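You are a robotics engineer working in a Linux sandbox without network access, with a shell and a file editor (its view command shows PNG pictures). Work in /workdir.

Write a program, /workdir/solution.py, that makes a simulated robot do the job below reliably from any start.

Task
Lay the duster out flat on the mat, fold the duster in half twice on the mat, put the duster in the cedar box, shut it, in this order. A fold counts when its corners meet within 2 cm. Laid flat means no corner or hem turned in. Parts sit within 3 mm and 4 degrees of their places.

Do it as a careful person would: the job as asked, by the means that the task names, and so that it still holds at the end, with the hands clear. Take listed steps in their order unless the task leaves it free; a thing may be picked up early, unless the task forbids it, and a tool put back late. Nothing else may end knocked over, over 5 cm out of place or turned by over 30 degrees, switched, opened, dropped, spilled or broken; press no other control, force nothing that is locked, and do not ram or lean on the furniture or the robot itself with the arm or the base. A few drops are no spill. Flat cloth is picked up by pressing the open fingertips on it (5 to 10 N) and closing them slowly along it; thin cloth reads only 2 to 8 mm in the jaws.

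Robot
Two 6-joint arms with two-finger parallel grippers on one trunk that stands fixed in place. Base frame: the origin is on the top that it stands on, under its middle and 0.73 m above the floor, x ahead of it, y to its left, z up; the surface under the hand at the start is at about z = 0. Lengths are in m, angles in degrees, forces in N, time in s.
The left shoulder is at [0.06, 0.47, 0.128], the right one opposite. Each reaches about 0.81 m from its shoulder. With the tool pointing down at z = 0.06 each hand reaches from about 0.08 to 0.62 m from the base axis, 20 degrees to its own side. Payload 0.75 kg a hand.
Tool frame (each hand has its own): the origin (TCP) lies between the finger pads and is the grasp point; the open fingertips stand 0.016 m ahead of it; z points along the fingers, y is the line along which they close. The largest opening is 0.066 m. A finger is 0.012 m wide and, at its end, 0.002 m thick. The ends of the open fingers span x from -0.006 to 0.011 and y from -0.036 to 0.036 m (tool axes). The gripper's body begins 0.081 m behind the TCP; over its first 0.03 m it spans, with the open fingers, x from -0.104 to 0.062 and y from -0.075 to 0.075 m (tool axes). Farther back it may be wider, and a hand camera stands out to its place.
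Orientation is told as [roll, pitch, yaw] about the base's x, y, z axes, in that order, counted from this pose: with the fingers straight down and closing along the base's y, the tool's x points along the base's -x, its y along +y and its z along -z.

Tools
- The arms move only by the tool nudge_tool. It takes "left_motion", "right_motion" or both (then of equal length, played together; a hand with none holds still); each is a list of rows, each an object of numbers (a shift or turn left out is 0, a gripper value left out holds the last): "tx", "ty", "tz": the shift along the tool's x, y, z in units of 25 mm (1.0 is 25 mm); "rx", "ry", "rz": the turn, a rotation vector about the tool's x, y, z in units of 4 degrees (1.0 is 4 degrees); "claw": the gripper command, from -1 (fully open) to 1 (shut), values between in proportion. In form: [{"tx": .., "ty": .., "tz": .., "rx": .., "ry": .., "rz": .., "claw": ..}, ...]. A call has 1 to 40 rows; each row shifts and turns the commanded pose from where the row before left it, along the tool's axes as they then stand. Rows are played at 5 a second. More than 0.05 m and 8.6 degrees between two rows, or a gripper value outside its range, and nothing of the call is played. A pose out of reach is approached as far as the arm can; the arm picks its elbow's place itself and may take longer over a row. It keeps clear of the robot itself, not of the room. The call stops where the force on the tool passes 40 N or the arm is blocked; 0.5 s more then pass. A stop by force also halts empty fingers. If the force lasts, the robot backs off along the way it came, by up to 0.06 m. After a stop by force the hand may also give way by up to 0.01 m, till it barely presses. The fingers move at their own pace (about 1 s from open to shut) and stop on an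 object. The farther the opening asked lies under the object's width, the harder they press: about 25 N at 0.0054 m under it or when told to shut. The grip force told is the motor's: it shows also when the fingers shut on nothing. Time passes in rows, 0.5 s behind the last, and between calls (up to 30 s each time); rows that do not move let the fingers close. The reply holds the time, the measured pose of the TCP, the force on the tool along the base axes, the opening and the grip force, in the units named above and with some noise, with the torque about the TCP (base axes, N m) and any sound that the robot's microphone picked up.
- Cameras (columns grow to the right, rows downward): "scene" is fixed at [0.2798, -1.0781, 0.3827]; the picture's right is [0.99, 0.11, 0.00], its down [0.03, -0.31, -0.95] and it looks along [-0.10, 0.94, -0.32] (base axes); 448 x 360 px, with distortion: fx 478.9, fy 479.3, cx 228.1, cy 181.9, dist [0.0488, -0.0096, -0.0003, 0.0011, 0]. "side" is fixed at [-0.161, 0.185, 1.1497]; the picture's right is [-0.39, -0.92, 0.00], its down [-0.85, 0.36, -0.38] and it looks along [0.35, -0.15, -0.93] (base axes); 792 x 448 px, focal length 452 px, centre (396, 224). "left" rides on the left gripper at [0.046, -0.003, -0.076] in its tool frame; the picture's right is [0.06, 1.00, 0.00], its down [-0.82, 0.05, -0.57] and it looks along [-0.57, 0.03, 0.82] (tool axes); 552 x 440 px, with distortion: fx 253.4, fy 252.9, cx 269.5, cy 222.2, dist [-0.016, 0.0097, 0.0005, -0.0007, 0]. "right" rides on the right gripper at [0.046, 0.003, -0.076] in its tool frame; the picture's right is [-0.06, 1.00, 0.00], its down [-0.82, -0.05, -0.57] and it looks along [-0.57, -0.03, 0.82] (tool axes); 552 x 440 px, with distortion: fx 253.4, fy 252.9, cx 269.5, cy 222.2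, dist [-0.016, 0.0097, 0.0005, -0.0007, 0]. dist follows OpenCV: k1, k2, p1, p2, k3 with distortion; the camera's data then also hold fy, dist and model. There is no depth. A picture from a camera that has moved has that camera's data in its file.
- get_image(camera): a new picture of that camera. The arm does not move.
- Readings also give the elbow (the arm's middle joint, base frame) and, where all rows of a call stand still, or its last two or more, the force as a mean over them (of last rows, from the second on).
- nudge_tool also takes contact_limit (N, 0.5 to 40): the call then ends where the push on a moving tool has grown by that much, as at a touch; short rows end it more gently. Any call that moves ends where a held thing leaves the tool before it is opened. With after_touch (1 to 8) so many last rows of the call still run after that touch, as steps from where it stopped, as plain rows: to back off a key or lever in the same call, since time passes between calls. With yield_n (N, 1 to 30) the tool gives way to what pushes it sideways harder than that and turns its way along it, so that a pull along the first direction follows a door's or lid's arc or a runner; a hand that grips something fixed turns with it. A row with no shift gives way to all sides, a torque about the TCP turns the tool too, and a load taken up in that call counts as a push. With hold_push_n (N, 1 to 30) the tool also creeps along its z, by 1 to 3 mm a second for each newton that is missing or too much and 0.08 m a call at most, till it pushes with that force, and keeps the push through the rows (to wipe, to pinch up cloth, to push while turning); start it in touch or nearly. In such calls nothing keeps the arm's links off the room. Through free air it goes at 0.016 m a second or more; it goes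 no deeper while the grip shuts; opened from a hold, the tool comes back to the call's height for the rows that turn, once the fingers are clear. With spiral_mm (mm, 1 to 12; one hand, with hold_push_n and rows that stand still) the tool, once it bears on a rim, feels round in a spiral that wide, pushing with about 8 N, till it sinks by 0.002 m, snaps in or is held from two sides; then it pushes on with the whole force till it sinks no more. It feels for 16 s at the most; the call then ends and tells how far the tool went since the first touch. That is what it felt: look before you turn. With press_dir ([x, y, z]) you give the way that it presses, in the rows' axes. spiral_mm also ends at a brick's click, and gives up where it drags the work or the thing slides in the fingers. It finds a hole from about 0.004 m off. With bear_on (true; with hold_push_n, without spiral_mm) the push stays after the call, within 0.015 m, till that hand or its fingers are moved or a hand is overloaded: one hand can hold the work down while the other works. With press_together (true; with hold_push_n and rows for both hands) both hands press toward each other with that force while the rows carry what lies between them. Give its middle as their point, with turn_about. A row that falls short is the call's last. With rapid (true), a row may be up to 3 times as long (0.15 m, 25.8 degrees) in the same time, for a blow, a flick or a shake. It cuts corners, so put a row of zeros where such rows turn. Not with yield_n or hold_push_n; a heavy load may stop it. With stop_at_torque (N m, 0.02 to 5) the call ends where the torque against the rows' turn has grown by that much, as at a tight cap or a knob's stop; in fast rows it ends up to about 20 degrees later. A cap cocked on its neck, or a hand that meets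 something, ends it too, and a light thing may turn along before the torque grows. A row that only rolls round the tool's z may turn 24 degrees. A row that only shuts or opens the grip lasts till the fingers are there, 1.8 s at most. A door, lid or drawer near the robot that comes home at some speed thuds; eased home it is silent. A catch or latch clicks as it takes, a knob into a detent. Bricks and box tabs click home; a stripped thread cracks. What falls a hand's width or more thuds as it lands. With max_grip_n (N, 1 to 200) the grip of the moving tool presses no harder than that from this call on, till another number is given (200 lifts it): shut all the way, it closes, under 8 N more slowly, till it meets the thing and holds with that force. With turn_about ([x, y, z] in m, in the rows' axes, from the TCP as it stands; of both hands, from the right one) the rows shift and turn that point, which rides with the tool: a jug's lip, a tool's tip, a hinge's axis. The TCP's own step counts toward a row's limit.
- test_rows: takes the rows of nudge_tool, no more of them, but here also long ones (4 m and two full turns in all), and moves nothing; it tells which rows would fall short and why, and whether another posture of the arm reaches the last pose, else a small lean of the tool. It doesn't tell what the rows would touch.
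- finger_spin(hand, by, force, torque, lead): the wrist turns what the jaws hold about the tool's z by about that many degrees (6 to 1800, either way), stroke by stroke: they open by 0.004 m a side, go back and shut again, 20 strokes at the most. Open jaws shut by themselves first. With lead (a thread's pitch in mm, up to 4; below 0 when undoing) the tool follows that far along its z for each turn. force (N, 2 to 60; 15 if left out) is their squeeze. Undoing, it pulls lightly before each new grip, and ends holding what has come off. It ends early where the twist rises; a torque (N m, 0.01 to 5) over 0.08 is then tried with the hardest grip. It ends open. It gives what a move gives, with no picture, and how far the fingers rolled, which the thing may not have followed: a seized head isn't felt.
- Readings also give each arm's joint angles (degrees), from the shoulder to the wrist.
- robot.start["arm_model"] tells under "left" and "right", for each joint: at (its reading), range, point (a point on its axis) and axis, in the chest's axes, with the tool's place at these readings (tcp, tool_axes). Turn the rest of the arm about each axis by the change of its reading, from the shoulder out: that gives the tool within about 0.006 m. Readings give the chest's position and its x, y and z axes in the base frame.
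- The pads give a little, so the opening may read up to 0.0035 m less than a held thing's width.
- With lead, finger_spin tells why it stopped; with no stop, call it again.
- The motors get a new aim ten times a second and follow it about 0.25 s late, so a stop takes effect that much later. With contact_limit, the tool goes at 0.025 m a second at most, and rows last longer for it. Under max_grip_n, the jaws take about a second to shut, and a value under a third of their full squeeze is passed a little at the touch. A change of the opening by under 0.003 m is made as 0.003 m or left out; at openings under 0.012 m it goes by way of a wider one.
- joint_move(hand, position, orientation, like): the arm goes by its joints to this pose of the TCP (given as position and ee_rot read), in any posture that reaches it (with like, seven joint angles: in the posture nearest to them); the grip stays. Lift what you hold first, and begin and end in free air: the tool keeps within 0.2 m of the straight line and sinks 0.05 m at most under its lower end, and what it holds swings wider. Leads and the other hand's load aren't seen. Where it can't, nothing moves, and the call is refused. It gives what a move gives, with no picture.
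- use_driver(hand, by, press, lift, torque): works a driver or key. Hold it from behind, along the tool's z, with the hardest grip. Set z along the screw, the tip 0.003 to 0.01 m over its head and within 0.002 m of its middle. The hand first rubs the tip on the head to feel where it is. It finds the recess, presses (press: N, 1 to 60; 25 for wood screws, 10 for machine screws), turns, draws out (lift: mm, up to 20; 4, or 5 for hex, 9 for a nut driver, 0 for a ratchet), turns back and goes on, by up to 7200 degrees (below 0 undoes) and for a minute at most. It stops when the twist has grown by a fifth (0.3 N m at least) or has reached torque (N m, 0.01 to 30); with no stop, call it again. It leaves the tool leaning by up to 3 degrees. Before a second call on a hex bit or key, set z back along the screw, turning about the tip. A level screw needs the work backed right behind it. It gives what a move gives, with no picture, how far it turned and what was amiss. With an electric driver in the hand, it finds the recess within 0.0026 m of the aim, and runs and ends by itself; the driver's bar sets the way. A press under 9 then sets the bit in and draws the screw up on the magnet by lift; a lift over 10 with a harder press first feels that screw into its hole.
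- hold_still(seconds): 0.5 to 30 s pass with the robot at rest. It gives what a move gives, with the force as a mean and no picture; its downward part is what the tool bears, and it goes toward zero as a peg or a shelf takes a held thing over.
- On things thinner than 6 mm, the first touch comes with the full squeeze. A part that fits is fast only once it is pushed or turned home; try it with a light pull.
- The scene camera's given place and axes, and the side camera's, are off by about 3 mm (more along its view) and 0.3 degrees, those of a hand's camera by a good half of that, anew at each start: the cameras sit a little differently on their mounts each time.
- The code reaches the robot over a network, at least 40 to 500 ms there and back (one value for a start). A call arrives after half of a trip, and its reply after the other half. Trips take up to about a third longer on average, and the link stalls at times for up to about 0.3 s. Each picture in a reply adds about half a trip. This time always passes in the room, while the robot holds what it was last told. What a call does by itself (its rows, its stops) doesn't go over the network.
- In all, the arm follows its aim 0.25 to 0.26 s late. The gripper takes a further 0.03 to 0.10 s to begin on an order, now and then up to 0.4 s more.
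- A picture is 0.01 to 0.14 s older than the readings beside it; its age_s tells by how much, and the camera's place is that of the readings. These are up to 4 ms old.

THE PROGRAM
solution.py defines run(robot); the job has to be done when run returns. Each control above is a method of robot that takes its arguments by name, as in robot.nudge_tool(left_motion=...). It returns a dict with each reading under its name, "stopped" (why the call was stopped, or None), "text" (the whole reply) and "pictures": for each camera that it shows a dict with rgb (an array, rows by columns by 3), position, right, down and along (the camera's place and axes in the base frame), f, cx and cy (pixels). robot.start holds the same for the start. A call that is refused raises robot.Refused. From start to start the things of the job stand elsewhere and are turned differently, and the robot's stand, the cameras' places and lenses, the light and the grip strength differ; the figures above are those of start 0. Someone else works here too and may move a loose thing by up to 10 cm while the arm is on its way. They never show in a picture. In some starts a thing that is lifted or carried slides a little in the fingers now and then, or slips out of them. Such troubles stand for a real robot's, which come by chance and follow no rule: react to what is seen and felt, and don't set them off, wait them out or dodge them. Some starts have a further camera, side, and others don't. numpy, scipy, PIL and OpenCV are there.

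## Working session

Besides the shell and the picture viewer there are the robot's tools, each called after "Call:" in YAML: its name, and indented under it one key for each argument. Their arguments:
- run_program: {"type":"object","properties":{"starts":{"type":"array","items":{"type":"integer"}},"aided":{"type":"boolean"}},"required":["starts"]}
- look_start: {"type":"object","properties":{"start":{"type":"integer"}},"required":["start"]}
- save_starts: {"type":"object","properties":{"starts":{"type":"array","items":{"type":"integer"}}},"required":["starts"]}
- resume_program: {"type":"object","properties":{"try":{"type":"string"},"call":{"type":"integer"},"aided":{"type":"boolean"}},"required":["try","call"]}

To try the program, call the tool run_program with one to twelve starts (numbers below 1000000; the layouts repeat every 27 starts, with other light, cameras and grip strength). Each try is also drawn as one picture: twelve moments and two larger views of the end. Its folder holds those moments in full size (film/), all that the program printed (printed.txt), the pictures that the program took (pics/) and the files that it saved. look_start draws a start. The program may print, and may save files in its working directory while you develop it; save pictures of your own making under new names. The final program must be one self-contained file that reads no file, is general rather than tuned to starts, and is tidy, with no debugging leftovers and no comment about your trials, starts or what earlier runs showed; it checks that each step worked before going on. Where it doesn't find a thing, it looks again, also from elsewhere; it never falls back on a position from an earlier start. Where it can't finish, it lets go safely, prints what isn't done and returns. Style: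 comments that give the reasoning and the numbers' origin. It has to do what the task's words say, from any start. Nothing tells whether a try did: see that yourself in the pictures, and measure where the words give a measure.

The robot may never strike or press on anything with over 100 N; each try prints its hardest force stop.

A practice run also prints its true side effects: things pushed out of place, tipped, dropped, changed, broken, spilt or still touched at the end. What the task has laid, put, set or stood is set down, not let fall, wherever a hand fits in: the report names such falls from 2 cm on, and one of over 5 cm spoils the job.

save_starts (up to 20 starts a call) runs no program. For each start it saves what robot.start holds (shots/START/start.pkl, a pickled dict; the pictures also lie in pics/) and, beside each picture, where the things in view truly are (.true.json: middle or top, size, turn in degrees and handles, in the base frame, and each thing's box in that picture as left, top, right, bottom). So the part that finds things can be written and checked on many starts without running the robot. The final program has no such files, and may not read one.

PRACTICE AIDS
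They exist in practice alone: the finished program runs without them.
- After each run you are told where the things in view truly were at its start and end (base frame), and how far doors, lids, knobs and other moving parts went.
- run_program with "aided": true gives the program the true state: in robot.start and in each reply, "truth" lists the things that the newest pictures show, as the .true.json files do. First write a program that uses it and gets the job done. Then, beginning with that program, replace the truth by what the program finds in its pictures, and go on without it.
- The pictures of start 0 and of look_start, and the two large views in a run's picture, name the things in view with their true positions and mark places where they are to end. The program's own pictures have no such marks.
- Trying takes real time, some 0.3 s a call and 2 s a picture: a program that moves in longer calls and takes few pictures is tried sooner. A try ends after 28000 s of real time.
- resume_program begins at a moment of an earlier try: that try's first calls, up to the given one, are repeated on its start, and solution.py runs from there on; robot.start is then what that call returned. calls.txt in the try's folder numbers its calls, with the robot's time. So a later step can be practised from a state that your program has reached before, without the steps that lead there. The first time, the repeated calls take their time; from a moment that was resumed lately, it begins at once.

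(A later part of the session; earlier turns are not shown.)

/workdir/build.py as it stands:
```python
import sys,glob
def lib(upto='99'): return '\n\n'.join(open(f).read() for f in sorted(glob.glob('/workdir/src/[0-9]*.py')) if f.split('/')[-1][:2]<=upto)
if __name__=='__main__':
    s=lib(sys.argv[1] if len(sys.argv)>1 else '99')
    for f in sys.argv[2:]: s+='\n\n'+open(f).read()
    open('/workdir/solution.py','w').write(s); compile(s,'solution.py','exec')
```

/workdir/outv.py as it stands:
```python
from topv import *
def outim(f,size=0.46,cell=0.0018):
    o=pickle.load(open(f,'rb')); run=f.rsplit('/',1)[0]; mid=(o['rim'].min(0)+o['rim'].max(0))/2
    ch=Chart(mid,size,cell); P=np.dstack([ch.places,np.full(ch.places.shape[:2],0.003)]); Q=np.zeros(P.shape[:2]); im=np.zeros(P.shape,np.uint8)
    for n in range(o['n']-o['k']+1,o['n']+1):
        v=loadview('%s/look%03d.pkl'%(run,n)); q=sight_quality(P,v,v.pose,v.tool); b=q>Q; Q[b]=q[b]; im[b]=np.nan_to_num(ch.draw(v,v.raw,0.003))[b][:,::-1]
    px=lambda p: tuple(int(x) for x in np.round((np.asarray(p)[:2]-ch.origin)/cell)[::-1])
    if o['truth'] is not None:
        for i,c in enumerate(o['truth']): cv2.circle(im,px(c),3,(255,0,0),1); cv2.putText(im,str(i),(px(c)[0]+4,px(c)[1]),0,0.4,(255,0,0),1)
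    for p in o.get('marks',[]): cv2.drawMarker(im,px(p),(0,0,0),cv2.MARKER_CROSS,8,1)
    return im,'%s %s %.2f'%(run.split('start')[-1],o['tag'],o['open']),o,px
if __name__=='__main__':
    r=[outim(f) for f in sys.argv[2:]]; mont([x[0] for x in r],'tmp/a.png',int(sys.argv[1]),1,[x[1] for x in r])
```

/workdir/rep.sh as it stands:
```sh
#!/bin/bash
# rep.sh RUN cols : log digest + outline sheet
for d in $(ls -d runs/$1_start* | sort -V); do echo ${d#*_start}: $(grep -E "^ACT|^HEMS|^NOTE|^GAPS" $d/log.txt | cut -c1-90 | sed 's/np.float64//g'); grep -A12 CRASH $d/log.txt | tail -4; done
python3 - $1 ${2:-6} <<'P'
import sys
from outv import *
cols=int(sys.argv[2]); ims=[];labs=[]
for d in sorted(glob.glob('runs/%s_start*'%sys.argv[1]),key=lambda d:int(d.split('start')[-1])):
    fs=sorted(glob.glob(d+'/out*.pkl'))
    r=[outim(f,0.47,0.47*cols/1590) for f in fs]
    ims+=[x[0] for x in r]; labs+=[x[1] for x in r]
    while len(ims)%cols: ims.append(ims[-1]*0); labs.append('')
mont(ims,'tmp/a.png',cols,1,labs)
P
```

```bash
cd /workdir && for r in 026_start0 028_start0 030_start0; do echo "=== $r"; n=$(grep -n "^def main" runs/$r/solution.py | tail -1 | cut -d: -f1); tail -n 75 runs/$r/solution.py | cut -c1-330 | awk '/^def run/{f=1} f || NR>45' | tail -n 48; done
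```

```text
=== 026_start0
    for i in range(6):
        log('PRESS',[(np.round((a.tip-vec(spots[a][0][:2],0))*1000,1).tolist(),round(float(a.force[2]-f0[a]),1),round(float(roll_of(a)),1)) for a in spots])
        todo={a:[(shifted(a.aim,-UP*np.clip((push-a.force[2]+f0[a])/3000,0,0.002)),None)]+[(None,None)]*3 for a in spots if push-a.force[2]+f0[a]>1.5}
        if not todo: break
        rig.play({a:todo.get(a,[(None,None)]*4) for a in spots})
def close(rig,inward,w,n=10):
    """inward {arm: unit xy vector (or zero)}"""
    aims={a:a.aim for a in inward}
    for _ in range(5):
        now=min(w,max(a.width for a in inward)); ws=list(np.linspace(now,0,2+int(now/w*(n-1)))[1:])+[0,0]
        st=rig.play({a:[(shifted(aims[a],vec(inward[a],0)*(w-max(x-0.003,0.003))/2),x) for x in ws] for a in inward})
        if not st: break
    log('CLOSE',[(np.round(a.tip*1000,1).tolist(),float(a.force[2]),a.width,round(float(roll_of(a)),1)) for a in inward])
def gaps(spy):
    c=spy.corners(); d=lambda i,j: np.round((c[i]-c[j])*1000).tolist()
    log('GAPS 0-1',d(0,1),'3-2',d(3,2),'0-3',d(0,3),'1-2',d(1,2),'top',spy.truth['duster']['top_z'])


def run(robot):
    spy,rig,cal=reboot(robot); L,R=rig.left,rig.right
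    shot(spy); c=spy.corners()
    pL=(c[2][:2]+c[3][:2])/2+[0,-0.02]; pR=(c[1][:2]+c[0][:2])/2+[0,0.02]
    press(rig,{L:(pL,attitude(-90,0)),R:(pR,attitude(90,0))},0.044); close(rig,{L:vec(0,0),R:vec(0,0)},0.044); assert min(L.width,R.width)>0.001; shot(spy)
    def both(x,z): return {L:tilted(L,vec(x,pL[1],z+0.002),attitude(-90,0)),R:tilted(R,vec(x,pR[1],z),attitude(90,0))}
    path(rig,[both(0.21,0.06),both(0.13,0.155)],speed=0.1); shot(spy)
    path(rig,[both(0.16,0.115),both(0.20,0.095)],speed=0.12); shot(spy)
    path(rig,[both(0.25,0.06),both(0.30,0.012)],speed=0.12); shot(spy)
    rig.jaws([L,R],0.03,4); shot(spy)
    path(rig,[both(0.305,0.06)],speed=0.08); shot(spy)
    overview(spy,rig); gaps(spy)
=== 028_start0
def gaps(spy):
    c=spy.corners(); d=lambda i,j: np.round((c[i]-c[j])*1000).tolist()
    log('GAPS 0-1',d(0,1),'3-2',d(3,2),'0-3',d(0,3),'1-2',d(1,2),'top',spy.truth['duster']['top_z'])
def pair(rig,c,z,ang,half,lean=0):
    L,R=rig.arms; u=heading(ang)
    return {L:tilted(L,vec(c+half*u,z+0.002),attitude(ang+180,lean)),R:tilted(R,vec(c-half*u,z),attitude(ang,lean))}
def layover(spy,rig,end,ang,half,d,lean=0,speed=0.12,shots=True):
    path(rig,[pair(rig,end-d*0.14,0.115,ang,half,lean),pair(rig,end-d*0.10,0.095,ang,half,lean)],speed=speed)
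    if shots: shot(spy)
    path(rig,[pair(rig,end-d*0.05,0.06,ang,half,lean),pair(rig,end,0.012,ang,half,lean)],speed=speed)
    rig.jaws(rig.arms,0.03,4)
    if shots: shot(spy)
    path(rig,[pair(rig,end+d*0.005,0.06,ang,half+0.01,lean)],speed=0.08)


def run(robot):
    spy,rig,cal=reboot(robot); L,R=rig.left,rig.right
    shot(spy); c=spy.corners()
    pL=(c[2][:2]+c[3][:2])/2+[0,-0.022]; pR=(c[1][:2]+c[0][:2])/2+[0,0.022]
    press(rig,{L:(pL,attitude(-90,0)),R:(pR,attitude(90,0))},0.044); close(rig,{L:vec(0,0),R:vec(0,0)},0.044); assert min(L.width,R.width)>0.001
    c0=(pL+pR)/2; half=norm(pL-pR)/2; end=vec(0.222,-0.17); d=vec(0,-1); st=end-d*0.17
    path(rig,[pair(rig,c0,0.08,90,half),pair(rig,c0,0.155,95,half)]+[pair(rig,c0+(st-c0)*k,0.16,95+85*k,half) for k in np.linspace(0,1,7)[1:]],speed=0.12); shot(spy)
    layover(spy,rig,end,180,half,d)
    rig.move({L:TP(0.2,0.1,0.2,-60,0),R:TP(0.3,-0.25,0.2,90,0)},opening=0.066); shot(spy); gaps(spy)
    c=spy.corners(); hem=c[:,1].mean(); c0=vec(c[:,0].mean(),hem-0.064); half=0.046
    press(rig,{L:(c0+[0,half],attitude(-90,38)),R:(c0-[0,half],attitude(90,38))},0.048); close(rig,{L:vec(0,0),R:vec(0,0)},0.048); shot(spy); assert min(L.width,R.width)>0.001
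    end=vec(0.31,c0[1]); d=vec(1,0); st=end-d*0.17
    path(rig,[pair(rig,c0,0.06,90,half,38),pair(rig,st,0.155,90,half,38)],speed=0.1); shot(spy)
    layover(spy,rig,end,90,half,d,38)
    overview(spy,rig); gaps(spy)
=== 030_start0
    f='out%03d.pkl'%spy.lastout; o=pickle.load(open(f,'rb')); o['marks']=pts; pickle.dump(o,open(f,'wb'))
def best_view(arm,view,wanted):
    wanted=wanted[::max(1,len(wanted)//300)]; mid=wanted.mean(0); mount=inverse(view.tool)@view.pose; opts=[]
    for yaw in (0,45,90):
        for lean in (-28,-10,10):
            for dx in (-0.12,-0.06,0,0.06,0.12):
                for dy in (-0.12,-0.06,0,0.06,0.12):
                  for z in (0.22,0.30):
                    T=tip_pose(vec(mid[0]+dx,mid[1]+dy,z),attitude(yaw,lean))
                    if T[0,3]<0.17: continue
                    q=sight_quality(wanted,view,T@mount,T)
                    opts.append(((q>0).mean()+0.3*q.mean()-0.1*norm(T[:3,3]-arm.pose[:3,3])-0.03*norm(rotvec_of(T[:3,:3].T@arm.pose[:3,:3])),T))
    for sc,T in sorted(opts,key=lambda o:-o[0]):
        if arm.reaches(T): return T
def outline(spy,rig,guess,tag=''):
    L,R=rig.arms; o=Outline(guess,lambda p:p[...,1]>0.085); t0=time.process_time()
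    wanted=o.points[np.linalg.norm(o.chart.places-guess[:2],axis=2)<0.19]
    for i in range(5):
        rig.move({R:best_view(R,spy.lastview,wanted)},speed=0.24,opening=0.066); spy.tag='%s.%d'%(tag,i); v=rig.look(R); o.add(v); wanted=o.unseen()
        if len(wanted)==0: break
    o.close(); log('OUTLINE',tag,i+1,'views open %.2f'%o.openness,'cpu %.1f'%(time.process_time()-t0)); spy.tag=''
    pickle.dump(dict(rim=o.rim,truth=spy.corners() if 'duster' in spy.truth else None,tag=tag,n=spy.n,k=i+1,open=o.openness,topen=spy.truth.get('duster',{}).get('lies_open')),open('out%03d.pkl'%spy.n,'wb'))
    spy.lastout=spy.n
    return o


def main(robot):
    spy,rig,cal=boot(robot); L,R=rig.left,rig.right
    spy.lastview=cal.sights[0][0]; place=cal.mat[:2,3]+[0.06,0]
    guess=vec(0.3,-0.45); last=None
    for rnd in range(5):
        o=outline(spy,rig,guess,'%d%s'%(rnd,last or '')); plan=None
        hems=o.hems(); log('HEMS',[(round(d,1),int(norm(o.rim[a]-o.rim[b])*1000)) for d,a,b in hems[:4]])
        if o.openness>0.95: break
        if rnd and last!='corner':
            for d,a,b in hems:
                if d<4: plan=first_feasible(rig,lays_by_a_hem(rig,o,place,a,b)); kind='hem'
                if plan: break
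        if plan is None and rnd and last!='ends': plan=first_feasible(rig,lays_by_both_ends(rig,o,place)); kind='ends'
        if plan is None: plan=first_feasible(rig,lays_by_a_corner(rig,o,place)); kind='corner'
        mark(spy,[g.spot for g in plan.grips.values()])
        ok=plan.carry(rig,0.4 if kind=='hem' else 0.22); log('ACT',kind,ok,[a.width for a in plan.grips],'call',spy.calls)
        if ok and kind=='hem': smooth_and_let_go(rig,plan.turned,plan.bite)
        else: let_go(rig,list(plan.grips))
        last=kind if ok else None
        guess=place if ok else o.middle
        rig.move({L:TP(0.25,0.25,0.2,-60,0),R:R.toward(vec(0.27,-0.27,0.2),attitude(45,0))},speed=0.24,opening=0.066)
    else: outline(spy,rig,guess,'%d%s'%(5,last or ''))
```

```bash
cd /workdir && cp -r src tmp/src_1145 && mkdir -p tmp/old && cp -r tmp/src_0427/* tmp/old/ && sed 's#/workdir/src/#/workdir/tmp/old/#' build.py > /dev/null; ./rep.sh 030 6 2>&1 | tail -20
```

```text
0: HEMS [(5.6, 194), (6.0, 211), (6.9, 162)] ACT corner True [0.0029] call 33 HEMS [(4.2, 248), (4.8, 229), (5.5, 182)] ACT ends True [0.0018, 0.0026] call 51 HEMS [(1.1, 269), (3.6, 235)] ACT hem True [0.0016, 0.0029] call 69 HEMS [(0.8, 273), (1.8, 265), (2.4, 246), (3.6, 242)]
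  File "solution.py", line 767, in pinch
    if not rig.play({arm: [(shifted(aims[arm], vec(grip.slide, 0) * way), opening)
           ~~~~~~~~^^^^^^^^^^^^^^^^^^^^^^^^^^^^^^^^^^^^^^^^^^^^^^^^^^^^^^^^^^^^^^^
                           for way, opening in zip(closed, openings)] for arm, grip in grips.items()}):
1: HEMS [(7.5, 169)] ACT corner True [0.0026] call 34 HEMS [(2.8, 247), (3.8, 246), (4.4, 220), (6.3, 184)] ACT ends True [0.003, 0.0027] call 51 HEMS [(2.5, 259), (2.6, 256)] ACT hem True [0.0022, 0.0023] call 69 HEMS [(1.3, 274), (2.9, 253), (4.2, 222), (5.1, 202)] ACT hem True [0.002, 0.003] call 91 HEMS [(1.0, 273), (1.9, 253), (2.0, 253), (2.4, 270)]
2: HEMS [(3.6, 236), (6.0, 191)] ACT corner True [0.0023] call 33 HEMS [(3.5, 225), (5.6, 176)] ACT ends True [0.0029, 0.0029] call 52 HEMS [(3.2, 229), (3.8, 226)] ACT hem True [0.0017, 0.0029] call 70 HEMS [(2.0, 253), (2.4, 244), (3.6, 270), (4.7, 186)] ACT hem True [0.002, 0.0017] call 90 HEMS [(0.7, 263), (0.9, 260), (4.3, 271), (4.3, 208)]
3: HEMS [(5.7, 219)] ACT corner True [0.002] call 34 HEMS [(4.5, 219), (5.2, 212), (5.7, 263), (6.1, 174)] ACT ends True [0.0024, 0.002] call 53 HEMS [(3.1, 228), (3.7, 242), (4.5, 252)] ACT hem True [0.0024, 0.0024] call 71 HEMS [(1.0, 270), (2.8, 228), (3.4, 206), (4.2, 266)] ACT hem True [0.0016, 0.0028] call 98 HEMS [(0.9, 271), (1.1, 268), (2.7, 236), (2.8, 273)]
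4: HEMS [] ACT corner True [0.002] call 34 HEMS [] ACT ends True [0.0099, 0.002] call 52 HEMS [(1.6, 271), (3.5, 228), (3.8, 221)] ACT hem True [0.0031, 0.0037] call 71 HEMS [(0.8, 272), (2.8, 256), (4.1, 254)] ACT hem True [0.0031, 0.0024] call 91 HEMS [(0.9, 271), (1.7, 269), (3.9, 282)] ACT hem False [0.0, 0.0024] call 107
    ~~~~~~~~^^^^^^^^^^^^^^^^^^^^^^^^^^^^^^^^^^^^^^^^^^^^^^^^^^^^^^^^^^^^^^^
  File "solution.py", line 272, in move
    steps = [inverse(way[leg]) @ way[leg + 1] for way in ways.values()]
             ~~~~~~~~~~~~~~~~~~^~~~~~~~~~~~~~
5: HEMS [(6.5, 201)] ACT corner True [0.0026] call 34 HEMS [(2.8, 216), (3.1, 241)] ACT ends True [0.0019, 0.0022] call 53 HEMS [(1.4, 273), (2.4, 247), (3.9, 211)] ACT hem True [0.0022, 0.0024] call 71 HEMS [(1.8, 260), (2.1, 256)] ACT hem True [0.0026, 0.0024] call 92 HEMS [(1.3, 260), (1.5, 253), (1.8, 263)] ACT hem True [0.0031, 0.0029] call 114
```

View /workdir/tmp/a.png

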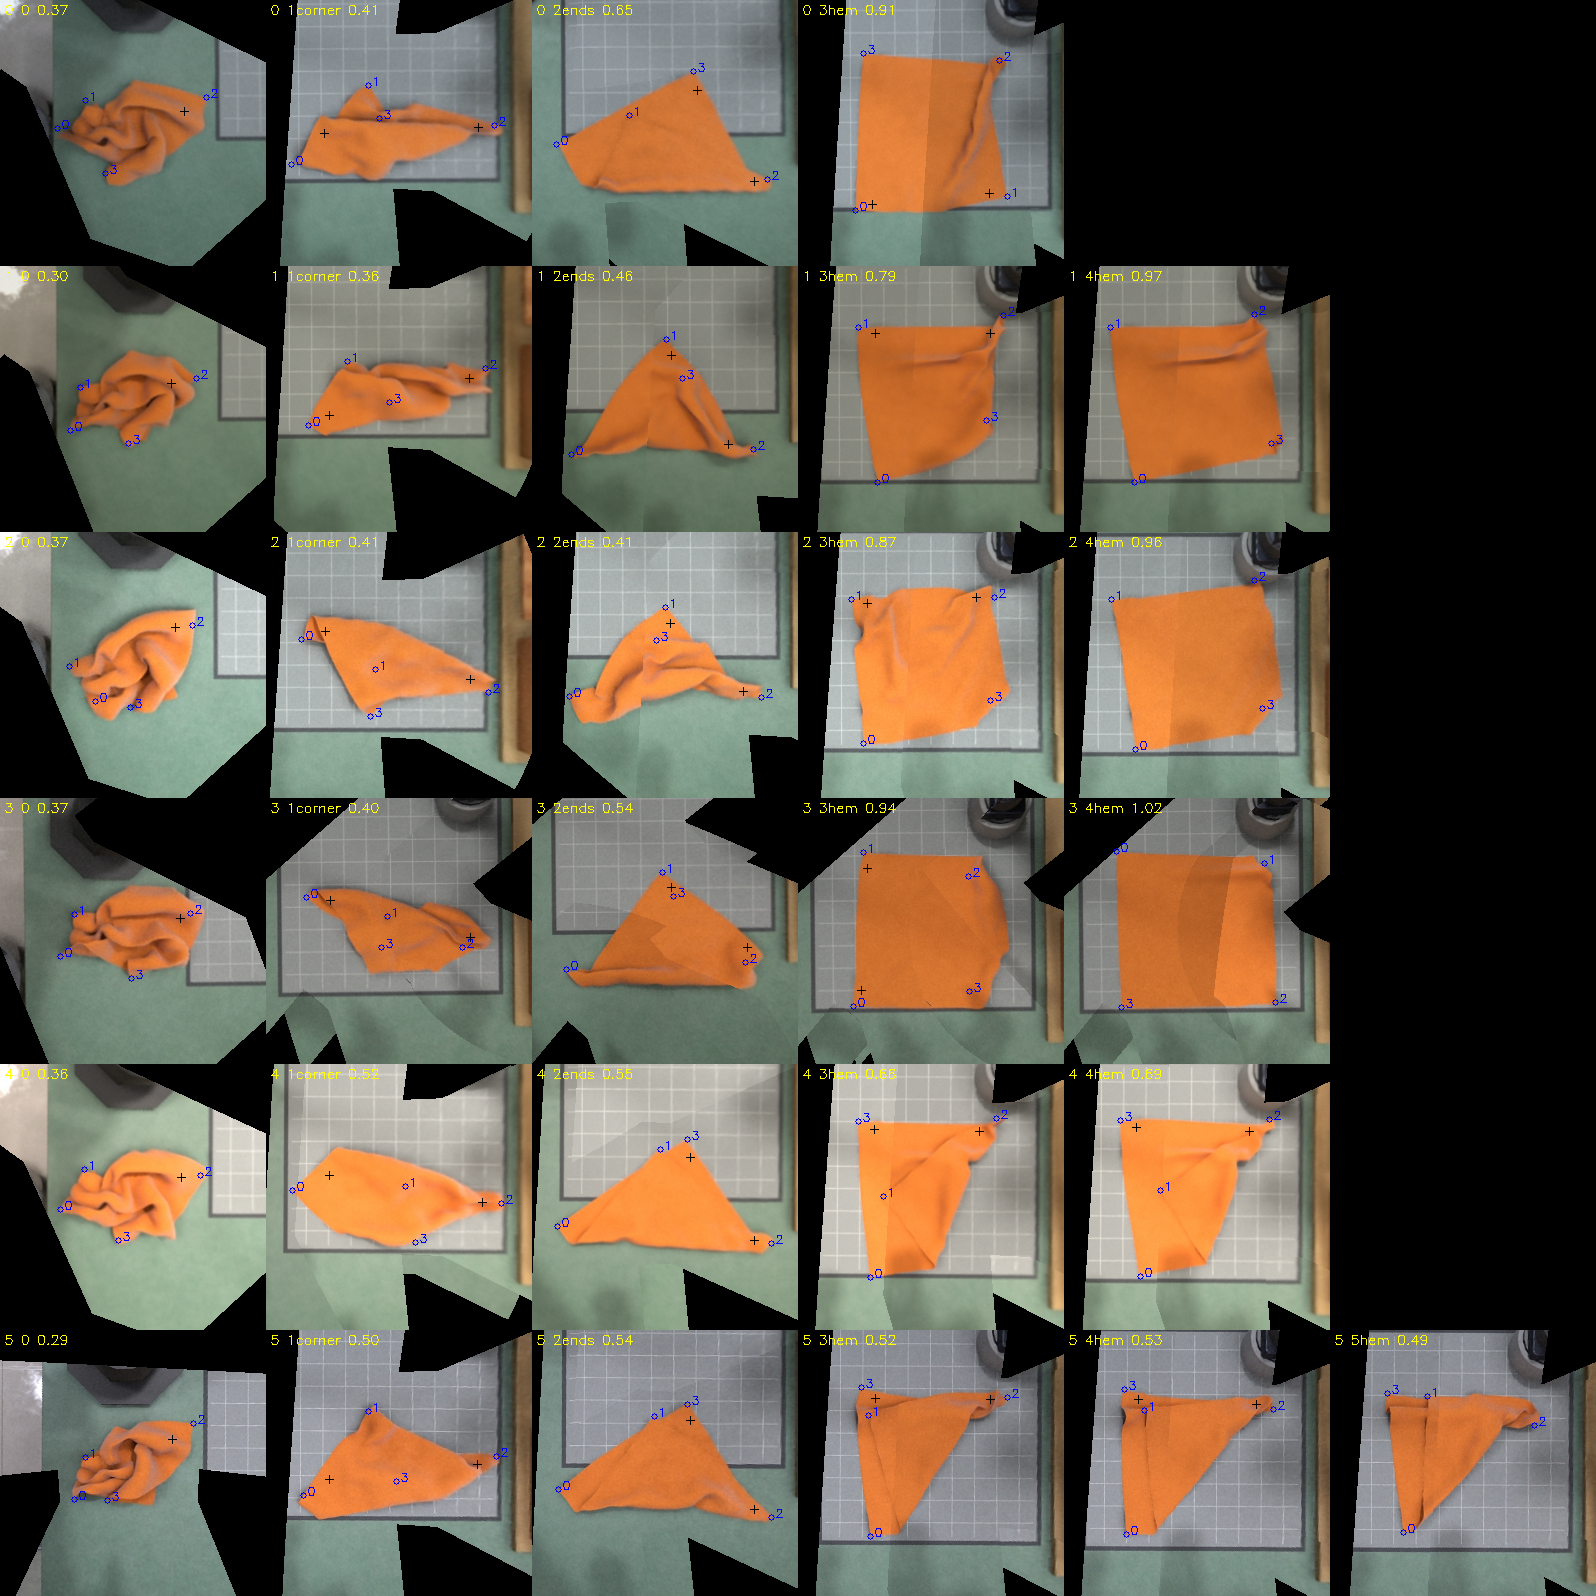

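```bash
cd /workdir && for r in 031_start2 032_start2 033_start2 034_start2; do echo "=== $r"; awk '/^def main/{f=1} f' runs/$r/solution.py | cut -c1-260; grep -E "^[A-Z]" runs/$r/log.txt | cut -c1-150 | head -24; done
```

```text
=== 031_start2
def main(robot):
    spy,rig,cal=reboot(robot); L,R=rig.left,rig.right
    spy.lastview=rig.look(R); c=spy.corners()[:,:2]
    miss=c[0]+c[2]-c[1]; d=unit(c[1]-miss); p=(miss+c[3])/2+d*0.008
    rig.move({R:R.toward(vec(0.2,-0.3,0.2),attitude(45,0))})
    q=c[1]-d*0.04
    wipe(rig,{L:(next(grips_at(L,p,across(d))),d*0.05),R:(next(grips_at(R,q,across(d))),d*0.05)})
    rig.move({L:TP(0.25,0.25,0.2,-60,0),R:R.toward(vec(0.27,-0.27,0.2),attitude(45,0))},speed=0.24,opening=0.066)
    outline(spy,rig,c.mean(0),'w'); mark(spy,[p,q])
OUTLINE w 2 views open 0.98 cpu 0.8
=== 032_start2
def main(robot):
    spy,rig,cal=reboot(robot); L,R=rig.left,rig.right; place=cal.mat[:2,3]+[0.06,0]
    spy.lastview=rig.look(R); c=spy.corners()[:,:2]
    along=unit(c[2]-c[1]); inn=-across(along)
    ends=[(c[2]-along*0.035+inn*0.022,along,-along),(c[1]+along*0.028+inn*0.012,along,along)]
    plan=first_feasible(rig,two_handed(rig,ends,place,0.245,0.044,None))
    ok=plan.carry(rig,0.4); log('ACT',ok); shot(spy); let_go(rig,rig.arms); back(rig); shot(spy)
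    o=outline(spy,rig,place+[0.06,0],'inv')
    c=spy.corners()
    rig.move({R:R.toward(vec(c[3][:2]+[0.03,0.0],0.06),attitude(45,10))}); rig.look(R)
    back(rig)
ACT True
OUTLINE inv 2 views open 0.88 cpu 1.7
=== 033_start2
def main(robot):
    spy,rig,cal=reboot(robot); L,R=rig.left,rig.right; place=cal.mat[:2,3]+[0.06,0]
    shot(spy); c=spy.corners()[:,:2]; sides(spy)
    along=unit(c[2]-c[1]); inn=-across(along)
    ends=[(c[2]-along*0.035+inn*0.022,along,-along),(c[1]+along*0.028+inn*0.012,along,along)]
    plan=first_feasible(rig,two_handed(rig,ends,place,0.245,0.044,inn))
    pinch(rig,plan.grips,0.044); rig.follow(plan.up); rig.play(hold(rig.arms,3)); shot(spy); sides(spy)
    for k in range(3):
        rig.follow(plan.down[k:k+1],speed=0.2); shot(spy); sides(spy)
    rig.follow(plan.down[3:],speed=0.2); shot(spy); sides(spy)
SIDES [269, 255, 226, 236] diag 366 329 [[349, -222, 1], [83, -264, 1], [49, -11, 15], [275, 4, 1]]
SIDES [216, 143, 200, 230] diag 269 283 [[479, -224, 31], [440, -212, 244], [426, -69, 245], [451, 3, 60]]
SIDES [213, 147, 202, 222] diag 270 280 [[442, -215, 3], [393, -210, 211], [374, -64, 217], [418, 4, 31]]
SIDES [206, 156, 194, 219] diag 280 266 [[402, -248, 1], [313, -212, 184], [292, -57, 175], [375, -30, 1]]
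SIDES [203, 163, 206, 216] diag 291 263 [[391, -245, 1], [240, -212, 133], [218, -50, 134], [374, -29, 1]]
SIDES [263, 186, 241, 237] diag 354 300 [[346, -249, 2], [85, -211, 2], [70, -25, 5], [311, -13, 1]]
=== 034_start2
def main(robot):
    spy,rig,cal=reboot(robot); L,R=rig.left,rig.right; place=cal.mat[:2,3]+[0.06,0]
    def state():
        shot(spy); sides(spy); c=spy.corners()[:,:2]; miss=c[0]+c[2]-c[1]; d=unit(c[1]-miss)
        return (miss+c[3])/2,d,min(norm(c[3]-c[0]),norm(c[3]-c[2]))>0.258
    p,d,ok=state()
    rig.move({R:R.toward(vec(0.3,-0.35,0.2),attitude(45,0))})
    # R1: ridge along the diagonal
    g=next(grips_at(L,p+d*0.035,across(d))); pinch(rig,{L:g},0.044); state()
    rig.move({L:L.toward(vec(g.spot+d*0.01,0.05),g.R)}); state()
    rig.move({L:L.toward(vec(g.spot,0.012),g.R)}); smooth_and_let_go(rig,{L:g},0.044); p,d,ok=state()
    if ok: return
    # R2: pleat across the diagonal, lift, trail
    g=next(grips_at(L,p+d*0.055,d)); pinch(rig,{L:g},0.04); state()
    rig.move({L:L.toward(vec(g.spot,0.075),g.R)}); state()
    rig.move({L:[L.toward(vec(g.spot-d*0.03,0.075),g.R),L.toward(vec(g.spot+d*0.02,0.025),g.R),L.toward(vec(g.spot+d*0.04,0.012),g.R)]},speed=0.08); state()
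    smooth_and_let_go(rig,{L:g},0.044); p,d,ok=state()
SIDES [269, 255, 226, 236] diag 366 329 [[349, -222, 1], [83, -264, 1], [49, -11, 15], [275, 4, 1]]
SIDES [274, 264, 230, 209] diag 363 322 [[360, -195, 2], [94, -262, 1], [52, -1, 11], [282, 0, 0]]
SIDES [274, 267, 227, 210] diag 360 326 [[360, -190, 1], [95, -262, 1], [54, 2, 10], [281, 6, 12]]
SIDES [270, 262, 226, 234] diag 365 334 [[359, -199, 2], [96, -261, 1], [50, -3, 13], [275, 21, 1]]
SIDES [269, 257, 216, 223] diag 369 307 [[364, -196, 3], [100, -248, 1], [54, 5, 13], [270, 8, 0]]
SIDES [270, 262, 213, 196] diag 365 286 [[371, -170, 2], [109, -236, 1], [59, 22, 11], [271, -1, 20]]
SIDES [270, 262, 201, 189] diag 367 260 [[379, -159, 2], [115, -217, 1], [71, 42, 12], [267, -6, 14]]
SIDES [265, 259, 203, 193] diag 366 264 [[381, -152, 2], [121, -207, 1], [73, 48, 11], [273, 9, 13]]
```

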